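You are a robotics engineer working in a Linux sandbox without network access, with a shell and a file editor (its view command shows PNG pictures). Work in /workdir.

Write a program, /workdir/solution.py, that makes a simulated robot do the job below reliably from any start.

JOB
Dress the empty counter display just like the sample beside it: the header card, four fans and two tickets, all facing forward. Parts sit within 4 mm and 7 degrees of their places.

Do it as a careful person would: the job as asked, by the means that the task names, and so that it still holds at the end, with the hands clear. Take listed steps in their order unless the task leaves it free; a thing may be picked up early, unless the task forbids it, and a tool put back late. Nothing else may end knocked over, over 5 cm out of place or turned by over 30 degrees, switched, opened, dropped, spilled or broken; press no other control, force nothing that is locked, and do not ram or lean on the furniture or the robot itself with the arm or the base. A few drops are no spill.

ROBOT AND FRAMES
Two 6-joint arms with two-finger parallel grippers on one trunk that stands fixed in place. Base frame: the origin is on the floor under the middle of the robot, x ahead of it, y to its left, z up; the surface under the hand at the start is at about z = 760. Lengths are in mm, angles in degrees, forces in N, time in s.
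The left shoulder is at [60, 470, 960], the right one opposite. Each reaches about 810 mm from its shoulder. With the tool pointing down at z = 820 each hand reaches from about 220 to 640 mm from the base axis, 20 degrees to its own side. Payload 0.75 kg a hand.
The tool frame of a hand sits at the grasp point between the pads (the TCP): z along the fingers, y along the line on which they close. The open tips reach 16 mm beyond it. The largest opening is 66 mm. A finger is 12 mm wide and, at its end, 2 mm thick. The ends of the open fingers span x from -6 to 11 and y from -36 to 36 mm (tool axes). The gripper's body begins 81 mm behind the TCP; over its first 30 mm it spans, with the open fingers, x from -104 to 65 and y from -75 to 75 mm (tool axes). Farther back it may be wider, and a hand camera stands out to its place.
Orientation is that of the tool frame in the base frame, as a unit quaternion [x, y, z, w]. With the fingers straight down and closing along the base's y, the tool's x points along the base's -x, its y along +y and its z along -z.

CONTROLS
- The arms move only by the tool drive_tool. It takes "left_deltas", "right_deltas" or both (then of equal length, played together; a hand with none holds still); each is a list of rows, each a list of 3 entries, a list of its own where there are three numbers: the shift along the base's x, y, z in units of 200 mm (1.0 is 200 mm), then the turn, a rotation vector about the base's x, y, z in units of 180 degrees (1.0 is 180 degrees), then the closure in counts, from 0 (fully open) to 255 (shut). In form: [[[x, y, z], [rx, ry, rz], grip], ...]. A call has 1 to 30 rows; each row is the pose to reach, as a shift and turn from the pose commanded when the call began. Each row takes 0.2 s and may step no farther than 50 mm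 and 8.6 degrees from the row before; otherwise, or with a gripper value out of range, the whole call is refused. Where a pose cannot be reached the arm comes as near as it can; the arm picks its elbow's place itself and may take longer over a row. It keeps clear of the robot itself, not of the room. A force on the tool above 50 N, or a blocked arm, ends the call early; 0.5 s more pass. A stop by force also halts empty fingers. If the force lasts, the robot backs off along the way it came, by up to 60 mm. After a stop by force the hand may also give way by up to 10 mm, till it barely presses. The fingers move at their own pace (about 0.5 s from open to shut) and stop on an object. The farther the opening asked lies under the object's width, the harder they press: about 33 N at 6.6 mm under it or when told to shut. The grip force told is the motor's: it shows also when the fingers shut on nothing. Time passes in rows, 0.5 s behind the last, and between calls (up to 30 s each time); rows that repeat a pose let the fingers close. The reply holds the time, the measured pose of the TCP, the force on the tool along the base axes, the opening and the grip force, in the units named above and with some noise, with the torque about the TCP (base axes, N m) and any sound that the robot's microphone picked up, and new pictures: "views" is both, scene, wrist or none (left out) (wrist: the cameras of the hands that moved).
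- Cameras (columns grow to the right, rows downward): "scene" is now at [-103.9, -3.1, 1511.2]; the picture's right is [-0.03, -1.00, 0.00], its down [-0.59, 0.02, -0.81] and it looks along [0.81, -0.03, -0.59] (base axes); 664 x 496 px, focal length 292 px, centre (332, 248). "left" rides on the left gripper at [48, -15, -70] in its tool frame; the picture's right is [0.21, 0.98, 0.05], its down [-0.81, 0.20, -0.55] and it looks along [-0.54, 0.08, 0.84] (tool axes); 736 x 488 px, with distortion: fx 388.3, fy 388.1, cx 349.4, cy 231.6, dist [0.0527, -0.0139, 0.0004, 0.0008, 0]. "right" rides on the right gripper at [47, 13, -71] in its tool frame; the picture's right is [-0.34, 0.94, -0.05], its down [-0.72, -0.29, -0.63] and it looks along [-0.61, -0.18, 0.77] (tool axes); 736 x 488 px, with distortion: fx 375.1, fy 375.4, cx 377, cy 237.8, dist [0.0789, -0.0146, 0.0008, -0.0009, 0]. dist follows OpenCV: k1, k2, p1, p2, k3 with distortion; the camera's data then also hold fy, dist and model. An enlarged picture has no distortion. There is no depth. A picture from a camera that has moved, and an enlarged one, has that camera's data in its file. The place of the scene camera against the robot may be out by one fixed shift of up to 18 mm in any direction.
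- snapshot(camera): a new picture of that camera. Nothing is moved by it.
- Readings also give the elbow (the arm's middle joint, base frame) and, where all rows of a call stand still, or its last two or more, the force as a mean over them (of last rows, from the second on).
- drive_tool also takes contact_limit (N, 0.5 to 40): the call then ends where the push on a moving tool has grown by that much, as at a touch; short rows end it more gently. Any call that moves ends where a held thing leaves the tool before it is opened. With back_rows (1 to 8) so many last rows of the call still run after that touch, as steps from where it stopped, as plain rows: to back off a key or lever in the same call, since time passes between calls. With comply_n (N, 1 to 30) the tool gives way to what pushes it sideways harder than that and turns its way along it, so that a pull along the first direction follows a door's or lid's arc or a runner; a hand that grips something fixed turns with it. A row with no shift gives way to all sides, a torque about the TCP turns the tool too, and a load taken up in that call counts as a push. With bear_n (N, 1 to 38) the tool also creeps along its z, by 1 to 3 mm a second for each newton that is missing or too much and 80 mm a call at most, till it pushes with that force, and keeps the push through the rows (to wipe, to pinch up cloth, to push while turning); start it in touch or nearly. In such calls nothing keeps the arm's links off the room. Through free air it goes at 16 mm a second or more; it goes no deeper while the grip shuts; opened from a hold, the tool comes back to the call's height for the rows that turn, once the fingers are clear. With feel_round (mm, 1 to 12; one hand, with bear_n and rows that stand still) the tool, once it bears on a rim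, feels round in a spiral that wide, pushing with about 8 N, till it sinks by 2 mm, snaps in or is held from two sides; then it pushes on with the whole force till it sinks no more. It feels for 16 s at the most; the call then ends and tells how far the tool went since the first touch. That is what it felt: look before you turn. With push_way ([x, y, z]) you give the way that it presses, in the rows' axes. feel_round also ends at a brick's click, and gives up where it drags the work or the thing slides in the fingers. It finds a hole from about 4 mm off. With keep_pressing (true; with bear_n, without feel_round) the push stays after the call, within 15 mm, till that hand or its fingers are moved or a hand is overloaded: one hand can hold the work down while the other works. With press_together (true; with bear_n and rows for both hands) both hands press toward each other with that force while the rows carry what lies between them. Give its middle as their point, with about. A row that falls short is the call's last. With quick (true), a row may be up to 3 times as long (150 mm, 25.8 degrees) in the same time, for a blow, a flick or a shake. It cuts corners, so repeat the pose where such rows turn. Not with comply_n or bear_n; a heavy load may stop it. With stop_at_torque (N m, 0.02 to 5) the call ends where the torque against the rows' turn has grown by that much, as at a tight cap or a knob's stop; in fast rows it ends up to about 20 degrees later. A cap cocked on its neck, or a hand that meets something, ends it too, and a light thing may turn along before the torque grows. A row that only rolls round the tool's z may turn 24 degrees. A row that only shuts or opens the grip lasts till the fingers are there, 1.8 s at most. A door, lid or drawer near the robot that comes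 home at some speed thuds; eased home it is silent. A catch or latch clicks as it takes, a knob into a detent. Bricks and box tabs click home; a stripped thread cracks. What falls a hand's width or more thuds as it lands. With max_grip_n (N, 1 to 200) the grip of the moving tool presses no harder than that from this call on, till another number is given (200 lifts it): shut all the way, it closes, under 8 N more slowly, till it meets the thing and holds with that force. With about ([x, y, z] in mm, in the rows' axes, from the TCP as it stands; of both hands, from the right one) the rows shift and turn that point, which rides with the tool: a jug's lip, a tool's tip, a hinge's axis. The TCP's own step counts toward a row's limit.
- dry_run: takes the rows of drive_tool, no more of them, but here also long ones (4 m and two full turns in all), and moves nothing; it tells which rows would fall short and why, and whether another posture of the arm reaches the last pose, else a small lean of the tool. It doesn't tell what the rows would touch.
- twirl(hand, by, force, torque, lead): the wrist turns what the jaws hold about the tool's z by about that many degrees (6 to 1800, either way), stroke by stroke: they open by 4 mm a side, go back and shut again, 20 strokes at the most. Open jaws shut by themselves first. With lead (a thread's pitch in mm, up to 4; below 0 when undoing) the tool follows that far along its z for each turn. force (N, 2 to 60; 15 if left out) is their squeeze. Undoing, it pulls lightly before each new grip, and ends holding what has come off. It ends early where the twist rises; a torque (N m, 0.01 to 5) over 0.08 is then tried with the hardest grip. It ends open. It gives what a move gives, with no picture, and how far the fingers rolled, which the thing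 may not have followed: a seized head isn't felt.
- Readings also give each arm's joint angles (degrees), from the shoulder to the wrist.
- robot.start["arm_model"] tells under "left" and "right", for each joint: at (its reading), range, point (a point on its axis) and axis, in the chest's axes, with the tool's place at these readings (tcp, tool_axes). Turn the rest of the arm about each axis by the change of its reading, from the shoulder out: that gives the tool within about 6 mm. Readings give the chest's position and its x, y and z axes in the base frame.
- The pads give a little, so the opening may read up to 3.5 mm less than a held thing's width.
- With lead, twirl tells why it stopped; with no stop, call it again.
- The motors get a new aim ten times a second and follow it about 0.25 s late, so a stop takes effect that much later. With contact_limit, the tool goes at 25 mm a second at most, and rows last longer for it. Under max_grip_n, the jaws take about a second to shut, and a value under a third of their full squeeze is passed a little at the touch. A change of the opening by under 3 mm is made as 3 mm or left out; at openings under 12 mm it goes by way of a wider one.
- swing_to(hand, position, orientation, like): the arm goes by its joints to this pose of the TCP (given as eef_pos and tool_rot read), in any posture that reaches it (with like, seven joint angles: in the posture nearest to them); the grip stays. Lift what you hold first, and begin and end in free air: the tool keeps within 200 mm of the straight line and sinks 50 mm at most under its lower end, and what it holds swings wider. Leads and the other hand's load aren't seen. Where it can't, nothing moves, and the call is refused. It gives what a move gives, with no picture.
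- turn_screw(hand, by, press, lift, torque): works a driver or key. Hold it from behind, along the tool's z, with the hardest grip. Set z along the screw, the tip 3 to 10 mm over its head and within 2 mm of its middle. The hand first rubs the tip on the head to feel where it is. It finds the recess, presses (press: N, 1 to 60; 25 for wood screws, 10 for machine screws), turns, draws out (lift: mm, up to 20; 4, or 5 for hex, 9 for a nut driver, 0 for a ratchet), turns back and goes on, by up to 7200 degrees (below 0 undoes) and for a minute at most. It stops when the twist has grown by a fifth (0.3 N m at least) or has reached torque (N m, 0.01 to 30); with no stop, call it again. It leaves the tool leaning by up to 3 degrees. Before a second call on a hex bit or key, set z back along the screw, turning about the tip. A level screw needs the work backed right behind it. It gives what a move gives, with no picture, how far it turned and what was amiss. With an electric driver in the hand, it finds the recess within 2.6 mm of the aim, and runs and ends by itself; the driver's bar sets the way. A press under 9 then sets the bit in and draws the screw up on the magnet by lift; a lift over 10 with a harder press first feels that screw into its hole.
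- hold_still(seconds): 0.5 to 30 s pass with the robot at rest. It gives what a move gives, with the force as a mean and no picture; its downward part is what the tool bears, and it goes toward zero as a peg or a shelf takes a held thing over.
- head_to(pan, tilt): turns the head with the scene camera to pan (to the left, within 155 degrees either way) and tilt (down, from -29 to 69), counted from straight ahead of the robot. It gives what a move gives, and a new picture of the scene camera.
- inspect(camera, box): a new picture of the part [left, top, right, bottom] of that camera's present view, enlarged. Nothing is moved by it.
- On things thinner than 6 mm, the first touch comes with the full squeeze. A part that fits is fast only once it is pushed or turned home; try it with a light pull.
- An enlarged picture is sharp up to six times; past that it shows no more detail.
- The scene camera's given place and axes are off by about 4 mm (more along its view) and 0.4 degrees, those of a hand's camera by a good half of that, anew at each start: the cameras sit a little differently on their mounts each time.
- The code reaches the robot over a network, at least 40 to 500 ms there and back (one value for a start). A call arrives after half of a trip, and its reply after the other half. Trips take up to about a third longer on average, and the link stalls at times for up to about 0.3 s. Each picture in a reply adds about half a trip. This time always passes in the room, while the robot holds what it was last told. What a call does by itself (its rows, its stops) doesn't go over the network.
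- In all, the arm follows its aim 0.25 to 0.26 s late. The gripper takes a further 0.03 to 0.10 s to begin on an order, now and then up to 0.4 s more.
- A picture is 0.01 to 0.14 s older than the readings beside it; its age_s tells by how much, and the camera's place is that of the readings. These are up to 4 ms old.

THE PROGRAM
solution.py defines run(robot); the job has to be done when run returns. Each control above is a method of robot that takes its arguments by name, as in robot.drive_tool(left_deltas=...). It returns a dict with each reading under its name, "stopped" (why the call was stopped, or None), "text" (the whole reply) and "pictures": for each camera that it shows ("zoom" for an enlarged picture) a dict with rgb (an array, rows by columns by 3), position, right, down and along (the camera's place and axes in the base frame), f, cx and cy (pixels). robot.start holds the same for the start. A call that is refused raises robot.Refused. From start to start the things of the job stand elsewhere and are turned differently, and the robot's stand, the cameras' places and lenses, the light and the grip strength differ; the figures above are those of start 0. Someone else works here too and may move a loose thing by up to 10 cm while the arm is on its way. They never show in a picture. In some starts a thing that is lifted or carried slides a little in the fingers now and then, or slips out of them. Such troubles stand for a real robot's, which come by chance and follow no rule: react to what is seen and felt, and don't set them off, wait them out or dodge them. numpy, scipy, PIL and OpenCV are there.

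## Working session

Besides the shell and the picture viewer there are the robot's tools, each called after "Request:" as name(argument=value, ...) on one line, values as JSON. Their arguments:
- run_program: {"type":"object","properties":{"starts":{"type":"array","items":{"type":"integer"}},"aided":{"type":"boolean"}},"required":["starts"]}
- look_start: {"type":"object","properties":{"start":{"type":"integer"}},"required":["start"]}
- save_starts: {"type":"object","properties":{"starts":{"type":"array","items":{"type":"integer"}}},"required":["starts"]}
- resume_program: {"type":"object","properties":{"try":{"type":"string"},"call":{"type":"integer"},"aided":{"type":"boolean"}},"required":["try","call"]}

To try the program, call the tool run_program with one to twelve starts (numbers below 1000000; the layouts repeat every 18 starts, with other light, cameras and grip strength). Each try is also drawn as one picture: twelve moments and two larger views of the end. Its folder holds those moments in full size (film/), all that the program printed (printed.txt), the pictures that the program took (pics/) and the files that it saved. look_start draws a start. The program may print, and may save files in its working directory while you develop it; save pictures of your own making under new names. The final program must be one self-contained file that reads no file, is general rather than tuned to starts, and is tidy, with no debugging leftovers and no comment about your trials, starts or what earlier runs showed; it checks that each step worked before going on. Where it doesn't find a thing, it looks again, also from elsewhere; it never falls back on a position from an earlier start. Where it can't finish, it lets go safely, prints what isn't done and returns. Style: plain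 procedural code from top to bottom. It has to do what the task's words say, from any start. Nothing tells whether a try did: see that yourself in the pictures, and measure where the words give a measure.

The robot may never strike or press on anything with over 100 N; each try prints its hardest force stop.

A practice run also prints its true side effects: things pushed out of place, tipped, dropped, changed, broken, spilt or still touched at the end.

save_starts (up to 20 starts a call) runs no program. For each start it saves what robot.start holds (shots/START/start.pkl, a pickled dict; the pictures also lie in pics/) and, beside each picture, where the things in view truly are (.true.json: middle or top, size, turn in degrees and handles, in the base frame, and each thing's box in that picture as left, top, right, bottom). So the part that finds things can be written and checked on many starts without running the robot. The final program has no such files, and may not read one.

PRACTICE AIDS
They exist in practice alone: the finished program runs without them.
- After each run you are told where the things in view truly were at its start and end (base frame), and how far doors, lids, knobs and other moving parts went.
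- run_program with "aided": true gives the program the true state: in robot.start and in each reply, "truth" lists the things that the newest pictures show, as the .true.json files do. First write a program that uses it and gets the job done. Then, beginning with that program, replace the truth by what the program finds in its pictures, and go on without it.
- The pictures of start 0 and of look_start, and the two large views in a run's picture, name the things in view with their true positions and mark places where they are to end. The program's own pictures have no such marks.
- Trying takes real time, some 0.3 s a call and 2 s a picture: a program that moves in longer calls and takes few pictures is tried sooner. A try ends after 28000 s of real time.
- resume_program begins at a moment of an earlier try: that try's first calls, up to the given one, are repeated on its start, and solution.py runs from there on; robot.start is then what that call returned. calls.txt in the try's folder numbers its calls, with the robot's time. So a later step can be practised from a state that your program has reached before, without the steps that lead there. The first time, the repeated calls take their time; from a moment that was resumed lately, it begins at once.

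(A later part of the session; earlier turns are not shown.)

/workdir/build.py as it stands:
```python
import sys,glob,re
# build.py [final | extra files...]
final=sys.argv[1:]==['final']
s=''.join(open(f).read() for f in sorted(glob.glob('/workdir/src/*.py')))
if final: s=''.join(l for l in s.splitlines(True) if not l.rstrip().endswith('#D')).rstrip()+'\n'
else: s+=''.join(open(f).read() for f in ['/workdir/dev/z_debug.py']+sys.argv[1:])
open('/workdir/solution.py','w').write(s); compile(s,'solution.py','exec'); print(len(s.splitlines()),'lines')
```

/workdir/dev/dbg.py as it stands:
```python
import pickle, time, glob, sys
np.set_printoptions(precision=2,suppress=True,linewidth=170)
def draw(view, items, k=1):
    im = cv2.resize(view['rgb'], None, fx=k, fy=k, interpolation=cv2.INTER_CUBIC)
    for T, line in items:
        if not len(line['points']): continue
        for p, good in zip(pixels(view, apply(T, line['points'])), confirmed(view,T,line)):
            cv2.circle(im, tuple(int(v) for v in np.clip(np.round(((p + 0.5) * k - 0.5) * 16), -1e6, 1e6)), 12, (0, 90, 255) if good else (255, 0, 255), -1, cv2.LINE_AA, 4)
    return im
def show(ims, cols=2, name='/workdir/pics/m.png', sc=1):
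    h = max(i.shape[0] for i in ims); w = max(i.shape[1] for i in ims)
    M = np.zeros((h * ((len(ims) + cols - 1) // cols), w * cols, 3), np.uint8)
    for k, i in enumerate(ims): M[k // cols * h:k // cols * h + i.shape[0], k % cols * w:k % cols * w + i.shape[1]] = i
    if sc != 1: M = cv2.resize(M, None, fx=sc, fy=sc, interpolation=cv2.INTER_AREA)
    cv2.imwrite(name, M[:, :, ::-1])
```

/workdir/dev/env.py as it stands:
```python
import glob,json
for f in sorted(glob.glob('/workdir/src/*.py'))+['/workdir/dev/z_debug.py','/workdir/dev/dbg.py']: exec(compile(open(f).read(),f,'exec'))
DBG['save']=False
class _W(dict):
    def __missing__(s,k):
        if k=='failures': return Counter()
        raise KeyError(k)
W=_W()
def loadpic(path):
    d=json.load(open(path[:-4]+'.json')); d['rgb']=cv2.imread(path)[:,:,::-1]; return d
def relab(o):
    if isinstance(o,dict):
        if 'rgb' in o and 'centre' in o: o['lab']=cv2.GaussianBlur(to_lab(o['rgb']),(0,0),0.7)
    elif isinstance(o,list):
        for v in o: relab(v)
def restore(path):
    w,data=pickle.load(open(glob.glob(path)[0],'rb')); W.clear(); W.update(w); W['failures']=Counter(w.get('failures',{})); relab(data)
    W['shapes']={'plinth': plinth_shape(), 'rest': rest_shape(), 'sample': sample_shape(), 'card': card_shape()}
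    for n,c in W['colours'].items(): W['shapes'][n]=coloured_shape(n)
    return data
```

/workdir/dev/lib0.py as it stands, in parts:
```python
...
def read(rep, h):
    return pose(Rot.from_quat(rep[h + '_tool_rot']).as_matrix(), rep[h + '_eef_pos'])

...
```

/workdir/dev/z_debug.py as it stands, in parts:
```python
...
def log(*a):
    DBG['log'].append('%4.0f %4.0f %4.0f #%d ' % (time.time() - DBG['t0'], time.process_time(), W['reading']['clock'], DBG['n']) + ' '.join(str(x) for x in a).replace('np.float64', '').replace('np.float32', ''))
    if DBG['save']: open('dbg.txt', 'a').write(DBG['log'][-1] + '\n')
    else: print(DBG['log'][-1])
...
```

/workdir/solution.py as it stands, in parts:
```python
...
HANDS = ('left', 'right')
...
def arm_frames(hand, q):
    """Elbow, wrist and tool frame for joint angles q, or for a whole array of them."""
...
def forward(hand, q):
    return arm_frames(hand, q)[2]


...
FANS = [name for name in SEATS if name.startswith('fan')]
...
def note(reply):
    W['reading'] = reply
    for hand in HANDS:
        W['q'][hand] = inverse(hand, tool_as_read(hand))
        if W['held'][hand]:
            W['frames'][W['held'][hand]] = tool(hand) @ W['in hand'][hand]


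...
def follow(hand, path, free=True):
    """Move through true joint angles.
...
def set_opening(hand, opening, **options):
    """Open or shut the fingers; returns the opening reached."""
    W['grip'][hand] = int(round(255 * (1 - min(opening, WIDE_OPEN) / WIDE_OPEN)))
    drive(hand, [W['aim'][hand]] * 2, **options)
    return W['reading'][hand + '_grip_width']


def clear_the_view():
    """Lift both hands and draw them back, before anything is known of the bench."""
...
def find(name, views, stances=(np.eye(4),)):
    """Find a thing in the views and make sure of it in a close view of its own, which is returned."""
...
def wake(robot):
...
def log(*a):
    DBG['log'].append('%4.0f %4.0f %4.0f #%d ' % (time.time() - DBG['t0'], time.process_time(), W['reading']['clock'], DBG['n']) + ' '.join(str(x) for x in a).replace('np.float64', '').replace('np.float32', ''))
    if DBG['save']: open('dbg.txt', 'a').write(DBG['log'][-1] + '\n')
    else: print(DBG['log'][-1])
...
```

Request:
run_program(starts=[0,4,7,9,11,14], aided=true)

```text
start 0: the program ran to its end; ended at 1275 s after 565 calls; force stops 0; side effects: none; picture: runs/022_start0/film.png
truly, at the start (base frame, mm): display plinth middle [644.0, 132.0, 778.0], turned -88.0 degrees; header card middle [630.0, -177.0, 877.0], turned -91.0 degrees; display fan middle [530.0, 187.0, 783.0], turned -97.0 degrees; display fan middle [412.0, -165.0, 783.0], turned -107.0 degrees; display fan middle [608.0, 431.0, 783.0], turned -73.0 degrees; display fan middle [436.0, 25.0, 783.0], turned -98.0 degrees; shelf ticket middle [557.0, -222.0, 788.0], turned -91.0 degrees; shelf ticket middle [558.0, -130.0, 788.0], turned -91.0 degrees; card rest middle [593.0, -177.0, 775.0], turned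 -91.0 degrees
truly, at the end (base frame, mm): display plinth middle [608.0, 152.0, 778.0], turned -83.0 degrees; header card middle [646.0, 157.0, 879.0], turned -83.0 degrees; display fan middle [593.0, 241.0, 851.0], turned -82.0 degrees; display fan middle [601.0, 182.0, 851.0], turned -83.0 degrees; display fan middle [609.0, 121.0, 851.0], turned -82.0 degrees; display fan middle [617.0, 61.0, 851.0], turned -82.0 degrees; shelf ticket middle [566.0, 207.0, 790.0], turned -83.0 degrees; shelf ticket middle [582.0, 86.0, 790.0], turned -82.0 degrees
truly, parts that move: carton flap turns from 0 (shut) to 150 (open) degrees: 125 at the start, 125 to 125 on the way, 125 at the end; carton flap turns from 0 (shut) to 150 (open) degrees: 125 at the start, 125 to 125 on the way, 125 at the end; carton flap turns from 0 (shut) to 150 (open) degrees: 125 at the start, 125 to 125 on the way, 125 at the end; carton flap turns from 0 (shut) to 150 (open) degrees: 125 at the start, 125 to 125 on the way, 125 at the end
Setback: the plinth is not where it was.
Setback: the plinth is not where it was.
Setback: the plinth is not where it was.
The display is dressed.

start 4: the program ran to its end; ended at 1062 s after 556 calls; force stops 0; side effects: none; picture: runs/022_start4/film.png
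truly, at the start (base frame, mm): display plinth middle [544.0, -19.0, 778.0], turned -85.0 degrees; header card middle [628.0, -272.0, 880.0], turned -67.0 degrees; display fan middle [340.0, 333.0, 783.0], turned 72.0 degrees; display fan middle [432.0, -67.0, 783.0], turned -84.0 degrees; display fan middle [417.0, 128.0, 783.0], turned -94.0 degrees; display fan middle [427.0, -282.0, 783.0], turned 128.0 degrees; shelf ticket middle [577.0, -345.0, 788.0], turned -67.0 degrees; shelf ticket middle [541.0, -257.0, 788.0], turned -67.0 degrees; carton flap middle [401.0, 530.0, 978.0], turned to 125.0 degrees (shut 0.0, open 150.0)
truly, at the end (base frame, mm): display plinth middle [544.0, -19.0, 778.0], turned -85.0 degrees; header card middle [586.0, -15.0, 882.0], turned -85.0 degrees; display fan middle [533.0, 75.0, 853.0], turned -86.0 degrees; display fan middle [538.0, 12.0, 853.0], turned -86.0 degrees; display fan middle [543.0, -50.0, 853.0], turned -85.0 degrees; display fan middle [548.0, -113.0, 853.0], turned -84.0 degrees; shelf ticket middle [503.0, 41.0, 790.0], turned -86.0 degrees; shelf ticket middle [513.0, -83.0, 790.0], turned -85.0 degrees; carton flap middle [401.0, 530.0, 978.0], turned to 125.0 degrees (shut 0.0, open 150.0); carton flap middle [427.0, 675.0, 978.0], turned to 125.0 degrees (shut 0.0, open 150.0); carton flap middle [411.0, 773.0, 978.0], turned to 125.0 degrees (shut 0.0, open 150.0); fan carton middle [446.0, 555.0, 854.0], turned 119.0 degrees; fan carton middle [473.0, 699.0, 854.0], turned 118.0 degrees
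truly, parts that move: carton flap turns from 0 (shut) to 150 (open) degrees: 125 at the start, 125 to 125 on the way, 125 at the end; carton flap turns from 0 (shut) to 150 (open) degrees: 125 at the start, 125 to 125 on the way, 125 at the end; carton flap turns from 0 (shut) to 150 (open) degrees: 125 at the start, 125 to 125 on the way, 125 at the end; carton flap turns from 0 (shut) to 150 (open) degrees: 125 at the start, 125 to 125 on the way, 125 at the end
Setback: the card is not where it was.
The display is dressed.

start 7: the program ran to its end; ended at 759 s after 424 calls; force stops 0; side effects: none; picture: runs/022_start7/film.png
truly, at the start (base frame, mm): display plinth middle [607.0, 150.0, 777.0], turned -100.0 degrees; header card middle [549.0, -160.0, 881.0], turned -98.0 degrees; display fan middle [419.0, 227.0, 781.0], turned -91.0 degrees; display fan middle [516.0, 480.0, 781.0], turned -67.0 degrees; display fan middle [508.0, 288.0, 781.0], turned -99.0 degrees; display fan middle [370.0, -57.0, 781.0], turned -117.0 degrees; shelf ticket middle [467.0, -198.0, 787.0], turned -98.0 degrees; shelf ticket middle [480.0, -102.0, 787.0], turned -98.0 degrees; card rest middle [510.0, -155.0, 774.0], turned -98.0 degrees
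truly, at the end (base frame, mm): display plinth middle [571.0, 154.0, 777.0], turned -85.0 degrees; header card middle [614.0, 157.0, 882.0], turned -86.0 degrees; display fan middle [561.0, 249.0, 853.0], turned -85.0 degrees; display fan middle [565.0, 185.0, 853.0], turned -85.0 degrees; display fan middle [570.0, 121.0, 853.0], turned -85.0 degrees; display fan middle [575.0, 58.0, 853.0], turned -84.0 degrees; shelf ticket middle [467.0, -197.0, 787.0], turned -98.0 degrees; shelf ticket middle [540.0, 87.0, 789.0], turned -86.0 degrees
truly, parts that move: carton flap turns from 0 (shut) to 150 (open) degrees: 125 at the start, 125 to 125 on the way, 125 at the end; carton flap turns from 0 (shut) to 150 (open) degrees: 125 at the start, 125 to 125 on the way, 125 at the end; carton flap turns from 0 (shut) to 150 (open) degrees: 125 at the start, 125 to 125 on the way, 125 at the end; carton flap turns from 0 (shut) to 150 (open) degrees: 125 at the start, 125 to 125 on the way, 125 at the end
The ticket 1 is not to be seen.
Not done: ticket 1.

start 9: the program ran to its end; ended at 955 s after 468 calls; force stops 2, the hardest at 50 N; side effects: sd blue is still touched; picture: runs/022_start9/film.png
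truly, at the start (base frame, mm): display plinth middle [612.0, -38.0, 790.0], turned -90.0 degrees; header card middle [667.0, -331.0, 905.0], turned -90.0 degrees; display fan middle [468.0, 79.0, 796.0], turned 84.0 degrees; display fan middle [488.0, -147.0, 796.0], turned -86.0 degrees; display fan middle [498.0, 283.0, 796.0], turned -94.0 degrees; display fan middle [501.0, -367.0, 796.0], turned 104.0 degrees; shelf ticket middle [584.0, -384.0, 802.0], turned -90.0 degrees; shelf ticket middle [584.0, -278.0, 802.0], turned -90.0 degrees; card rest middle [624.0, -331.0, 787.0], turned -90.0 degrees
truly, at the end (base frame, mm): display plinth middle [577.0, -38.0, 790.0], turned -80.0 degrees; header card middle [623.0, -31.0, 907.0], turned -80.0 degrees; display fan middle [468.0, 79.0, 796.0], turned 84.0 degrees; display fan middle [552.0, -13.0, 906.0], turned -80.0 degrees; display fan middle [498.0, 283.0, 796.0], turned -94.0 degrees; display fan middle [501.0, -367.0, 796.0], turned 104.0 degrees; shelf ticket middle [526.0, 24.0, 804.0], turned -81.0 degrees; shelf ticket middle [548.0, -113.0, 804.0], turned -80.0 degrees; card rest middle [624.0, -330.0, 787.0], turned -112.0 degrees; trim strip middle [835.0, 195.0, 784.0], turned 52.0 degrees; trim strip middle [871.0, 141.0, 781.0], turned 111.0 degrees; trim strip middle [835.0, 216.0, 781.0], turned 171.0 degrees; blue crate middle [922.0, 36.0, 819.0], turned 89.0 degrees; trim strip middle [881.0, 162.0, 784.0], turned 119.0 degrees; trim strip middle [908.0, 118.0, 785.0], turned 94.0 degrees; trim strip middle [873.0, 211.0, 780.0], turned 145.0 degrees
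truly, parts that move: carton flap turns from 0 (shut) to 150 (open) degrees: 125 at the start, 125 to 125 on the way, 125 at the end; carton flap turns from 0 (shut) to 150 (open) degrees: 125 at the start, 125 to 125 on the way, 125 at the end; carton flap turns from 0 (shut) to 150 (open) degrees: 125 at the start, 125 to 125 on the way, 125 at the end; carton flap turns from 0 (shut) to 150 (open) degrees: 125 at the start, 125 to 125 on the way, 125 at the end
Setback: the card is not where it was.
Setback: the card is not where it was.
Setback: the card is not where it was.
Setback: the right arm fell short.
Setback: stopped in row 3 (right hand): the arm was blocked; the commanded pose is now the measured one.
Stopped: stopped in row 5 (right hand): the force on the tool passed its limit at 50 N (the readings are from after the stop); the commanded pose is now the measured one.
Stopped: stopped in row 6 (right hand): the force on the tool passed its limit at 50 N (the readings are from after the stop); the commanded pose is now the measured one.
Not done: fan 1, fan 2, fan 3, fan 4, ticket 1.

start 11: the program ran to its end; ended at 716 s after 387 calls; force stops 0; side effects: sd pink was dropped, not set down; picture: runs/022_start11/film.png
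truly, at the start (base frame, mm): display plinth middle [518.0, -5.0, 772.0], turned -92.0 degrees; header card middle [546.0, -289.0, 874.0], turned -100.0 degrees; display fan middle [381.0, -279.0, 777.0], turned -113.0 degrees; display fan middle [413.0, 137.0, 777.0], turned -113.0 degrees; display fan middle [399.0, 369.0, 777.0], turned -75.0 degrees; display fan middle [360.0, -55.0, 777.0], turned -96.0 degrees; shelf ticket middle [477.0, -322.0, 783.0], turned -102.0 degrees; shelf ticket middle [497.0, -230.0, 783.0], turned -102.0 degrees; card rest middle [522.0, -284.0, 769.0], turned -102.0 degrees
truly, at the end (base frame, mm): display plinth middle [514.0, -7.0, 772.0], turned -93.0 degrees; header card middle [553.0, -9.0, 876.0], turned -93.0 degrees; display fan middle [381.0, -279.0, 777.0], turned -113.0 degrees; display fan middle [413.0, 137.0, 777.0], turned -113.0 degrees; display fan middle [741.0, -479.0, 771.0], turned 52.0 degrees; display fan middle [360.0, -55.0, 777.0], turned -96.0 degrees; shelf ticket middle [481.0, 58.0, 785.0], turned -94.0 degrees; shelf ticket middle [475.0, -68.0, 785.0], turned -93.0 degrees; carton flap middle [572.0, 567.0, 972.0], turned to 125.0 degrees (shut 0.0, open 150.0); carton flap middle [556.0, 693.0, 972.0], turned to 125.0 degrees (shut 0.0, open 150.0)
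truly, parts that move: carton flap turns from 0 (shut) to 150 (open) degrees: 125 at the start, 125 to 125 on the way, 125 at the end; carton flap turns from 0 (shut) to 150 (open) degrees: 125 at the start, 125 to 125 on the way, 125 at the end; carton flap turns from 0 (shut) to 150 (open) degrees: 125 at the start, 125 to 125 on the way, 125 at the end; carton flap turns from 0 (shut) to 150 (open) degrees: 125 at the start, 125 to 125 on the way, 125 at the end
Setback: the card does not go into its seat.
Setback: the fan 3 is not where it was.
Setback: the fan 3 is not where it was.
Setback: the fan 3 is not where it was.
Stopped: stopped in row 12 (right hand): the held thing left the tool; the commanded pose is now the measured one.
Not done: fan 1, fan 2, fan 3, fan 4.

start 14: the program ran to its end; ended at 1169 s after 645 calls; force stops 0; side effects: none; picture: runs/022_start14/film.png
truly, at the start (base frame, mm): display plinth middle [631.0, 103.0, 780.0], turned -115.0 degrees; header card middle [643.0, -271.0, 883.0], turned -88.0 degrees; display fan middle [474.0, -11.0, 785.0], turned -95.0 degrees; display fan middle [478.0, 204.0, 785.0], turned 70.0 degrees; display fan middle [598.0, 426.0, 785.0], turned -91.0 degrees; display fan middle [447.0, -265.0, 785.0], turned 93.0 degrees; shelf ticket middle [570.0, -322.0, 791.0], turned -88.0 degrees; shelf ticket middle [566.0, -226.0, 791.0], turned -88.0 degrees
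truly, at the end (base frame, mm): display plinth middle [601.0, 89.0, 780.0], turned -103.0 degrees; header card middle [644.0, 79.0, 885.0], turned -103.0 degrees; display fan middle [619.0, 182.0, 856.0], turned -104.0 degrees; display fan middle [604.0, 121.0, 856.0], turned -103.0 degrees; display fan middle [590.0, 60.0, 856.0], turned -103.0 degrees; display fan middle [576.0, -2.0, 856.0], turned -104.0 degrees; shelf ticket middle [580.0, 160.0, 793.0], turned -103.0 degrees; shelf ticket middle [551.0, 35.0, 793.0], turned -103.0 degrees
truly, parts that move: carton flap turns from 0 (shut) to 150 (open) degrees: 125 at the start, 125 to 125 on the way, 125 at the end; carton flap turns from 0 (shut) to 150 (open) degrees: 125 at the start, 125 to 125 on the way, 125 at the end; carton flap turns from 0 (shut) to 150 (open) degrees: 125 at the start, 125 to 125 on the way, 125 at the end; carton flap turns from 0 (shut) to 150 (open) degrees: 125 at the start, 125 to 125 on the way, 125 at the end
Setback: the plinth is not where it was.
Setback: the card is not where it was.
Setback: the card is not where it was.
Setback: the fan 1 is not where it was.
The display is dressed.
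```

```bash
cd /workdir; dev/lg 022_start9 'track|find|near|before|access|viewpoint|meeting|fit' | cut -c1-140 | tail -62
```

```text
 520 #83 PICK card 6.7 right 98,180/-90^ 0
 547 #85 at [0.14 -0.7 0.03 0.17 0. 0.05]
 549 #85 shut 3.2 4.3
 551 #86 hold right card 3.2 [1.83 -0.01 0.79 -0. -0.18 0.3 ]
 551 #86 PASS card 6.2 99,180/-90^ -98,180/75^
 556 #87 hold right card 3.2 [0.19 -0.27 0.83 0.39 0.06 0.04]
 574 #89 at [-0.96 0.46 0.37 -0.19 -0.01 -0.16]
 576 #89 shut 3.2 4.3
 585 #90 hold left card 3.2 [3.61 -0.07 -0.25 -0.57 -0.67 -1.02]
 585 #90 PASS card 8.1 -99,175/76^ 0,213/-30v
 588 #91 hold left card 3.2 [1.76 0.17 0.39 -0.41 0.37 0.71]
 608 #93 at [0.27 -0.72 0.17 0.33 -0.24 -0.01]
 609 #93 shut 3.2 4.3
 618 #94 hold right card 3.2 [-0.1 0.07 -0.09 -0.7 -0.17 0.36]
 618 #94 PASS card 6.2 1,212/-30v -98,180/75^
 622 #95 hold right card 3.2 [-0.88 0.15 -0.4 0.22 -0.05 0.13]
 639 #97 at [0.99 -0.62 -0.27 0.09 0.02 0.16]
 641 #97 shut 3.2 4.3
 650 #98 hold left card 3.2 [1.47 0.37 0.07 -0.71 -0.09 -0.21]
 661 #99 watch [17.87 -21.26 58.96 -0.26 -0.71 0.6 ] [0.53 0.19 0.14 -0.07 -0.13 0.28]
 668 #100 watch [1.91 1.01 36.95 -0.3 -1.43 0.15] [0.08 -0. -0.05 -0.08 -0.02 0.05]
 673 #100 line [1.63 1.1 37.33 0.26 -1.4 -0.12]
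 680 #100 in [0.99 0.02 22.76 0.23 -0.32 -0.09]
 680 #101 watch [0.86 0.67 22.25 0.34 -0.18 -0.1 ] [0.1 0.09 0.31 -0.07 -0.06 0.11]
 685 #101 down [1.46 2.1 6.53 0.44 -0.28 0.14]
 701 #107 STOCK {'cd': ((0.8), (0.2)), 't1': ((0.7), (0.1)), 't2': ((0.4), (2.1))}
 701 #107 PICK fan 2 7.1 right A80/-30^ 0
 723 #109 at [0.06 -0.96 -1. -0.01 0.12 0.31]
 725 #109 shut 25.2 25.7
 727 #110 hold right fan 2 25.2 [-0.01 0.5 0.77 0.42 0.26 -0.04]
 727 #110 PASS fan 2 6.7 A81/-30^ B60/20^
 733 #111 hold right fan 2 25.2 [0.21 0.71 0.29 -1.96 -0.22 1.66]
 752 #113 at [-0.47 -0. 0.35 0.25 -0.1 -0.18]
 754 #113 shut 42.5 42.6
 756 #113 STOP None ["right hand out of reach, approached as far as the arm can: row 1 (row 1: the arm can't take that pose from this postur
 756 #113 SETBACK the right arm fell short
 773 #118 STOCK {'cd': ((0.8), (0.3)), 't1': ((0.7), (0.2)), 't2': ((0.4), (2.1))}
 773 #118 PASS fan 2 3.6 B60/20^ B100/-20v
 783 #119 hold left fan 2 42.5 [0.39 -0.27 0.04 1.33 0.12 0.74]
 820 #122 at [1.54 -0.34 1.42 -0.14 0.42 0.03]
 822 #122 shut 43.0 42.6
 831 #123 hold right fan 2 43.0 [3.06 0.1 -1.8 0.6 2.13 0.34]
 851 #124 watch [44.29 -32.19 42.22 -5.13 -9.23 -2. ] [0.54 0.46 -0.5 -0.59 -0.21 -0.5 ]
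 862 #125 watch [23.22 -32.48 34.18 -13.85 -7.58 0.17] [5.98 0.04 -2.68 -1.1 9.76 -1.04]
 869 #125 line [20.62 -8.67 34.33 -3.16 -6.62 -0.39]
 877 #125 in [17.43 -3.67 33.38 -1.32 -6.75 -0.04]
 877 #126 watch [18.39 -6.8 32.7 -1.6 -6.7 0.79] [0.17 0.08 -0.13 -0.27 0.31 -0.02]
 882 #127 watch [37.67 -15.28 34.61 -5.57 -13.82 0.6 ] [0.05 0.06 0. -0.15 -0.01 0.01]
 893 #128 watch [21.53 -6.91 32.24 -2.72 -7.58 0.45] [0.14 -0.01 -0.04 -0.12 0.63 -0.45]
 899 #128 line [17.44 -3.51 29.81 -1.4 -7.1 0.66]
 906 #128 in [10.54 -1.07 28.73 0.4 -6.64 1.36]
 906 #129 watch [10.26 -1.23 29.04 0.37 -6.5 1.55] [-0.07 0.05 0. -0.12 0.04 -0. ]
 910 #130 watch [23.56 -2.88 31.1 -1.3 -12.71 2.6 ] [0.04 0.04 0. -0.09 -0.03 -0.05]
 920 #131 watch [8.52 -2.5 32.57 -0.72 -4.85 0.56] [-0.08 -0.02 0.01 0.09 0.05 0.05]
 926 #131 line [6.76 -0.96 30.57 -0.49 -3.89 0.87]
 933 #131 in [3.6 1.71 34.18 0.95 -2.12 0.85]
 933 #132 watch [3.45 1.62 33.82 0.99 -2.11 0.85] [0.09 0.06 -0.03 -0.11 0.01 -0.01]
 938 #133 watch [10.96 0.13 32.28 0.15 -6.15 1.6 ] [-0.01 0.01 0.01 -0.01 0. 0. ]
 946 #133 STOP stopped in row 3 (right hand): the arm was blocked; the commanded pose is now the measured one []
 946 #133 SETBACK stopped in row 3 (right hand): the arm was blocked; the commanded pose is now the measured one
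 952 #133 STOP stopped in row 5 (right hand): the force on the tool passed its limit at 50 N (the readings are from after the stop); the com
 955 #133 STOP stopped in row 6 (right hand): the force on the tool passed its limit at 50 N (the readings are from after the stop); the com
```

```bash
cd /workdir && grep "756 #113 STOP" runs/022_start9/dbg.txt; awk '$1>=733 && $1<=775' runs/022_start9/trace.txt | grep " r " | cut -c1-170; cd dev; python3 - <<'E'
exec(open('env.py').read())
for f in ('k113_setback','k118_stock','k123_watch','k133_setback'):
    restore('../runs/022_start9/'+f+'.pkl'); print(f,W['reading']['right_joint angles'],np.degrees(W['q']['right']),np.degrees(W['offset']['right']),np.degrees(W['trim']['right']),np.degrees(W['lead']['right'].mean(0)))
E
```

```text
 768  121  756 #113 STOP None ["right hand out of reach, approached as far as the arm can: row 1 (row 1: the arm can't take that pose from this posture; short by 0.0 mm and 4.0 degrees)"]
733 r step [ 16.34 -11.78  -3.67 -24.72  -7.31 -58.11] miss [-0.07 -1.1   0.23 -0.02 -0.67 -0.56] mm [ -1.48  -0.24 -10.52] w [0.16 2.36 0.6  0.2  0.34 0.16]
758 r step [ -0.15 -12.17   7.48  -0.22   4.69   0.32] miss [-0.03  1.04  7.87  0.84 -5.94 -0.67] mm [ 5.7   3.56 53.42] w [0.16 2.36 0.6  0.2  0.34 0.16]
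766 r step [-74.58 -60.14  36.65  -4.01  38.97 137.53] miss [-5.47 -2.7  10.3   2.02 -6.43 -3.77] mm [ 0.69  7.49 43.52] w [0.16 2.36 0.6  0.2  0.34 0.16]
k113_setback [44.2, 28.4, 0.0, 73.7, 5.4, 53.2, -138.6] [  44.21   28.33   73.73    5.49   53.1  -138.59] [ 0.49  0.02  0.   -0.42 -2.7   0.07] [ 0.36 -0.   -0.14  0.   -0.03 -0.17] [-0.07 -2.28 -0.52  0.16 -0.13 -0.28]
k118_stock [-24.9, -42.2, 0.0, 99.7, -1.7, 109.3, 3.9] [-24.95 -42.26  99.68  -1.65 109.21   3.86] [ 0.49  0.02  0.   -0.42 -2.7   0.07] [0. 0. 0. 0. 0. 0.] [-0.77 -2.38  0.85  1.15 -1.28 -1.19]
k123_watch [53.6, 43.3, 0.0, 71.0, -80.3, 47.9, 91.5] [ 53.64  43.26  71.19 -80.47  47.85  91.74] [ 0.49  0.02  0.   -0.42 -2.7   0.07] [0. 0. 0. 0. 0. 0.] [-0.15  1.73  1.1   0.23  2.55 -3.96]
k133_setback [54.1, 52.9, 0.0, 63.6, -102.7, 50.8, 116.3] [  54.07   52.88   63.66 -102.83   50.81  116.43] [ 0.49  0.02  0.   -0.42 -2.7   0.07] [ 0.01  0.32 -0.58 -0.14 -0.36  0.06] [-0.15 -2.96  3.21 -8.02  1.86  7.5 ]
```

```bash
cd /workdir && grep -rh "out of reach" runs/*/printed.txt runs/*/dbg.txt | cut -c1-600 | sort | uniq | head -8; python3 - <<'E'
import pickle,glob
n=0
for f in glob.glob('/workdir/runs/*/log.pkl'):
    try: L=pickle.load(open(f,'rb'))
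    except Exception as e: continue
    for r in L:
        if isinstance(r,dict) and 'out of reach' in str(r.get('text','')) and n<4:
            n+=1; print(f,[l[:500] for l in r['text'].split('\n') if 'reach' in l or 'command' in l])
w,_=pickle.load(open('/workdir/runs/022_start9/k113_setback.pkl','rb')); print(w['reading']['text'][:420])
E
```

```text
  17    1   27 #0 STOP None ['left hand out of reach, approached as far as the arm can: row 29 (row 29: joint 6 at its end (1 is at the shoulder); short by 3.0 mm and 4.0 degrees)']
  87   33   80 #0 STOP None ["left hand out of reach, approached as far as the arm can: row 12 (row 12: the arm would meet the robot's body; short by 16.0 mm and 8.0 degrees)"]
 768  121  756 #113 STOP None ["right hand out of reach, approached as far as the arm can: row 1 (row 1: the arm can't take that pose from this posture; short by 0.0 mm and 4.0 degrees)"]
/workdir/runs/004_start1/log.pkl ["left hand out of reach, approached as far as the arm can: row 8 (row 8: the arm would meet the robot's body; short by 20.0 mm and 0.0 degrees)"]
/workdir/runs/007_start2/log.pkl ['right hand out of reach, approached as far as the arm can: row 2 (row 2: joint 6 at its end (1 is at the shoulder); short by 26.0 mm and 0.0 degrees)']
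/workdir/runs/009_start2/log.pkl ['left hand out of reach, approached as far as the arm can: row 1 (row 1: the arm is stretched; short by 10.0 mm and 0.0 degrees)']
/workdir/runs/009_start2/log.pkl ['left hand out of reach, approached as far as the arm can: row 1 (row 1: the arm is stretched; short by 7.0 mm and 0.0 degrees)']
clock: 755.5
left_eef_pos: [460.2, -21.6, 932.3]
left_tool_rot: [0.716, -0.176, 0.373, 0.564]
left_ft_force: [-4.3, 3.3, -0.2]
left_mean force: [-4.89, 4.19, 0.69]
left_wrist_torque: [-0.14, 0.11, -0.08]
left_grip_width: 42.5
left_gripper_force: 32.8
left_joint angles: [42.4, 38.8, 0.0, 95.0, 139.6, 45.9, 70.7]
left_elbow: [233.0, 311.9, 1156.9]
right_eef_pos: [459.5, -60.0, 952.6]
right_tool_rot: [0.976, 0.004, 0.12
```

```bash
cd /workdir/dev && export OMP_NUM_THREADS=1; cat > t37.py <<'E'
exec(open('env.py').read())
def feats(h,q):
    def U(q):
        e,w,T=arm_frames(h,q); return np.array([e[2],w[2],T[2,3]])
    return np.array([(U(q+d)-U(q-d))/2e-3 for d in 1e-3*np.eye(6)])/1000
allX=[];allY=[]
for r in sorted(glob.glob('../runs/0[12][92]_start*')):
    if r.endswith('022_start9'): continue
    X=[];Y=[]
    for f in sorted(glob.glob(r+'/k*_stock.pkl')+glob.glob(r+'/k*_watch.pkl')):
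        w,_=pickle.load(open(f,'rb'))
        for h in HANDS:
            F=feats(h,w['q'][h]); X.append(np.c_[F,F[:,2]*(w['held'][h] in FANS)]); Y.append(np.degrees(w['lead'][h].mean(0)))
    if not X: continue
    X=np.array(X);Y=np.array(Y); allX.append(X); allY.append(Y)
X=np.concatenate(allX);Y=np.concatenate(allY)
for j in range(6):
    A=np.c_[X[:,j],np.ones(len(X))]; c=np.linalg.lstsq(A,Y[:,j],rcond=1e-4)[0]; print(j,c,'sd',Y[:,j].std().round(2),'->',(Y[:,j]-A@c).std().round(2),np.percentile(Y[:,j]-A@c,[0.5,99.5]))
    if j==1: print([ (y[:,1]-np.c_[x[:,1],np.ones(len(x))]@c).mean().round(2) for x,y in zip(allX,allY)])
E
python3 t37.py | sed 's/np.float64//g'; cd ..; cp solution.py /tmp/keep.py; python3 build.py > /dev/null; cat >> solution.py <<'E'
def run(robot):
    wake(robot); clear_the_view(); h='right'
    def probe(tag):
        o=[]
        for v in ([4,0,0],[0,0,5]):
            t=robot.dry_run(right_deltas=[[v,[0,0,0],0]])['text']; o.append(t[t.find('short by'):][:32].replace('\n',' '))
        print(tag,o,W['reading']['right_eef_pos'],forward(h,W['aim'][h])[:3,3].round())
    q=np.radians([0,10,80,0,60,150]); follow(h,[q]); probe('a')
    a=W['aim'][h].copy()
    r=robot.drive_tool(right_deltas=[[[0,0,0],(forward(h,a)[:3,2]*k*8/180).tolist(),0] for k in (1,2,3,4,5,6,0)][:6]); note(r); print([l for l in r['text'].split('\n') if 'reach' in l],r['right_joint angles']); probe('b')
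    T=forward(h,a); r=robot.swing_to(hand=h,position=T[:3,3].tolist(),orientation=Rotation.from_matrix(T[:3,:3]).as_quat().tolist(),like=r['right_joint angles']); note(r); probe('c'); print(r['clock'])
    r=robot.swing_to(hand=h,position=T[:3,3].tolist(),orientation=Rotation.from_matrix(T[:3,:3]).as_quat().tolist(),like=r['right_joint angles']); note(r); probe('d'); print(r['clock'])
    print(robot.dry_run(right_deltas=[[[4,0,0],[0,0,0],0]])['text'][:700])
    print([set_opening(h,o) for o in (0,14,0,30,0)])
E
```

```text
0 [0.   0.   0.   0.   0.04] sd 0.21 -> 0.21 [-0.55  0.7 ]
1 [ 3.09  0.41 -0.8   0.48 -0.91] sd 0.6 -> 0.29 [-0.69  0.94]
[(-0.0), (0.01), (-0.04), (0.19), (-0.05), (0.0), (0.05), (-0.11), (-0.0), (0.05), (-0.11)]
2 [0.   0.51 0.67 0.13 0.  ] sd 0.22 -> 0.22 [-0.72  0.57]
3 [ 0.   -0.    2.16  1.69  0.02] sd 0.33 -> 0.21 [-0.55  0.54]
4 [ 0.   -0.    0.56  0.93  0.01] sd 0.17 -> 0.15 [-0.38  0.36]
5 [0.   0.   0.   0.   0.02] sd 0.27 -> 0.27 [-0.63  0.74]
```

Request:
run_program(starts=[9], aided=true)

```text
start 9: the program ran to its end; ended at 39 s after 24 calls; force stops 0; side effects: none; picture: runs/023_start9/film.png
truly, at the start (base frame, mm): display plinth middle [612.0, -38.0, 790.0], turned -90.0 degrees; header card middle [667.0, -331.0, 905.0], turned -90.0 degrees; display fan middle [468.0, 79.0, 796.0], turned 84.0 degrees; display fan middle [488.0, -147.0, 796.0], turned -86.0 degrees; display fan middle [498.0, 283.0, 796.0], turned -94.0 degrees; display fan middle [501.0, -367.0, 796.0], turned 104.0 degrees; shelf ticket middle [584.0, -384.0, 802.0], turned -90.0 degrees; shelf ticket middle [584.0, -278.0, 802.0], turned -90.0 degrees; card rest middle [624.0, -331.0, 787.0], turned -90.0 degrees
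truly, at the end (base frame, mm): display plinth middle [612.0, -38.0, 790.0], turned -90.0 degrees; header card middle [667.0, -331.0, 905.0], turned -90.0 degrees; display fan middle [468.0, 79.0, 796.0], turned 84.0 degrees; display fan middle [488.0, -147.0, 796.0], turned -86.0 degrees; display fan middle [498.0, 283.0, 796.0], turned -94.0 degrees; display fan middle [501.0, -367.0, 796.0], turned 104.0 degrees; shelf ticket middle [584.0, -384.0, 802.0], turned -90.0 degrees; shelf ticket middle [584.0, -278.0, 802.0], turned -90.0 degrees; card rest middle [624.0, -331.0, 787.0], turned -90.0 degrees
a ['short by 676.0 mm and 0.0 degree', 'short by 835.0 mm and 0.0 degree'] [571.0, -466.5, 1052.6] [ 573. -465. 1061.]
['right hand out of reach, approached as far as the arm can: row 4 (row 4: joint 6 at its end (1 is at the shoulder); short by 1.0 mm and 7.0 degrees)'] [0.7, 11.5, 0.0, 81.0, -0.3, 59.4, 175.0]
b ['short by 676.0 mm and 0.0 degree', 'short by 835.0 mm and 0.0 degree'] [571.9, -465.4, 1053.1] [ 573. -465. 1061.]
c ['short by 678.0 mm and 0.0 degree', 'short by 834.0 mm and 0.0 degree'] [571.8, -465.8, 1053.2] [ 573. -465. 1061.]
26.2
d ['short by 676.0 mm and 0.0 degree', 'short by 834.0 mm and 0.0 degree'] [571.8, -465.8, 1053.2] [ 573. -465. 1061.]
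28.3
right hand would fall short: row 1 (row 1: the arm is stretched; short by 676.0 mm and 0.0 degrees; no clear posture reaches the last pose from here)
[0.0, 14.0, 0.0, 30.1, 0.0]
```

```bash
cd /workdir/dev && export OMP_NUM_THREADS=1; cat >> t37.py <<'E'
print()
for j in range(1,5):
    A=np.c_[X[:,j,:3]@[1,1,.5],X[:,j,3],np.ones(len(X))]; c=np.linalg.lstsq(A,Y[:,j],rcond=1e-4)[0]; print(j,c,(Y[:,j]-A@c).std().round(2),A[:,0].min(),A[:,0].max())
E
python3 t37.py | tail -4; cd ..; for s in 0 4 9 11 14; do echo "== $s"; dev/lg 022_start$s 'track|find|near|access|viewpoint|meeting' | grep -B2 SETBACK | cut -c1-150 | head -22; done
```

```text
1 [ 1.02  0.57 -0.3 ] 0.29 -1.222365064721373 0.031671118216422656
2 [ 0.82  0.15 -0.01] 0.22 -0.5179322142467413 -0.21646370193889197
3 [4.32 1.69 0.02] 0.21 -0.09520040311349476 0.08395605989497312
4 [1.13 0.93 0.01] 0.15 -0.066168676010534 0.09024479246241413
== 0
 635 #76 fit l/f4 0.71(376) r/ph 0.89(359) r/f4 0.76(125) s/ph 0.31(827) s/f4 0.55(22) | f4 0.65 ph 0.39
 635 #77 watch [1.51 2.53 52.39 0.4 0.13 -0.17] [-0.1 -0.1 -0.04 0.23 -0.43 0.36]
 635 #77 SETBACK the plinth is not where it was
--
 677 #82 fit l/f4 0.70(371) r/ph 0.90(321) r/f4 0.78(130) s/ph 0.35(804) s/f4 0.69(36) | f4 0.65 ph 0.40
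 677 #83 watch [-4.89 2.76 38.28 -1.21 0.76 0.31] [0.06 -0.05 -0.15 -0.02 0.16 -0.13]
 677 #83 SETBACK the plinth is not where it was
--
 718 #88 fit l/f4 0.71(373) r/ph 0.92(320) r/f4 0.77(128) s/ph 0.39(801) s/f4 0.74(34) | f4 0.65 ph 0.38
 718 #89 watch [-1.11 -0.55 37.93 -1.1 0.69 -0.05] [-0.02 -0.01 -0.01 -0.01 0.28 -0.05]
 718 #89 SETBACK the plinth is not where it was
== 4
 660 #92 before [-0.69 -37.11 -16.66 0.14 0.72 0.46]
 663 #92 fit l/cd 0.21(194) | cd 0.20
 663 #93 SETBACK the card is not where it was
== 9
 444 #61 PICK card 6.4 right 98,180/-90v 0
 462 #61 fit r/cd 0.27(209) | cd 0.16
 462 #62 SETBACK the card is not where it was
--
 487 #69 before [9.04 -9.89 -18.37 -0.55 0.16 3.49]
 491 #69 fit r/cd 0.39(209) r/rt 0.11(9) | cd 0.35 rt 0.08
 491 #70 SETBACK the card is not where it was
--
 498 #76 PICK card 6.6 right 98,212/-90v 0
 514 #76 fit r/cd 0.47(192) | cd 0.19
 514 #77 SETBACK the card is not where it was
--
 754 #113 shut 42.5 42.6
 756 #113 STOP None ["right hand out of reach, approached as far as the arm can: row 1 (row 1: the arm can't take that pose from this posture; short b
 756 #113 SETBACK the right arm fell short
--
 938 #133 watch [10.96 0.13 32.28 0.15 -6.15 1.6 ] [-0.01 0.01 0.01 -0.01 0. 0. ]
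 946 #133 STOP stopped in row 3 (right hand): the arm was blocked; the commanded pose is now the measured one []
 946 #133 SETBACK stopped in row 3 (right hand): the arm was blocked; the commanded pose is now the measured one
== 11
 285 #37 fit r/cd 0.85(134) l/ph 0.85(1042) l/cd 0.95(167) s/ph 0.87(1174) s/cd 0.99(679) | cd 0.94 ph 0.84
 285 #38 watch [-5.36 2.61 29.48 0.26 1.64 -0.47] [0.02 -0. 0.01 -0.05 0.34 0.27]
 289 #38 SETBACK the card does not go into its seat
--
 612 #90 fit r/ph 0.45(141) r/f3 0.44(390) l/ph 0.79(956) l/f3 0.70(234) s/ph 0.82(701) | ph 0.75 f3 0.36
 612 #91 watch [0.06 -0.25 12.91 -0.15 0.1 -0.48] [-0.18 -0.06 0.15 0.15 0.04 0.14]
 612 #91 SETBACK the fan 3 is not where it was
--
 652 #96 fit r/f3 0.33(444) l/ph 0.75(1046) l/f3 0.76(225) s/ph 0.83(662) | f3 0.19 ph 0.78
 652 #97 watch [4.57 -27.3 58.87 -3.99 -1.31 -0.29] [-1.29 0.15 3.31 0.33 3.28 -0.28]
 652 #97 SETBACK the fan 3 is not where it was
--
 692 #102 fit r/f3 0.29(415) l/ph 0.75(1026) l/f3 0.70(232) s/ph 0.84(620) s/f3 0.50(18) | f3 0.18 ph 0.78
 692 #103 watch [3.47 -28.5 52.21 -6.26 -0.94 0.19] [-1.84 0.05 5.54 -0.07 5.02 -0.01]
 692 #103 SETBACK the fan 3 is not where it was
== 14
 243 #34 before [-2.81 8.52 -16.67 -1.09 1.28 0.49]
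 246 #34 fit l/ph 0.69(1872) | ph 0.28
 246 #35 SETBACK the plinth is not where it was
--
 460 #77 PICK card 6.5 right 98,212/-90v 0
 474 #77 fit r/cd 0.49(212) | cd 0.15
 474 #78 SETBACK the card is not where it was
--
 593 #99 PICK card 6.9 right 98,212/-90v 0
 604 #99 fit r/cd 0.49(216) | cd 0.16
 604 #100 SETBACK the card is not where it was
--
 850 #141 hold left fan 1 22.1 [0.61 -0.48 -0.23 0.5 0.18 -0.08]
 857 #141 fit r/f1 0.45(147) | f1 0.31
 857 #142 SETBACK the fan 1 is not where it was
```

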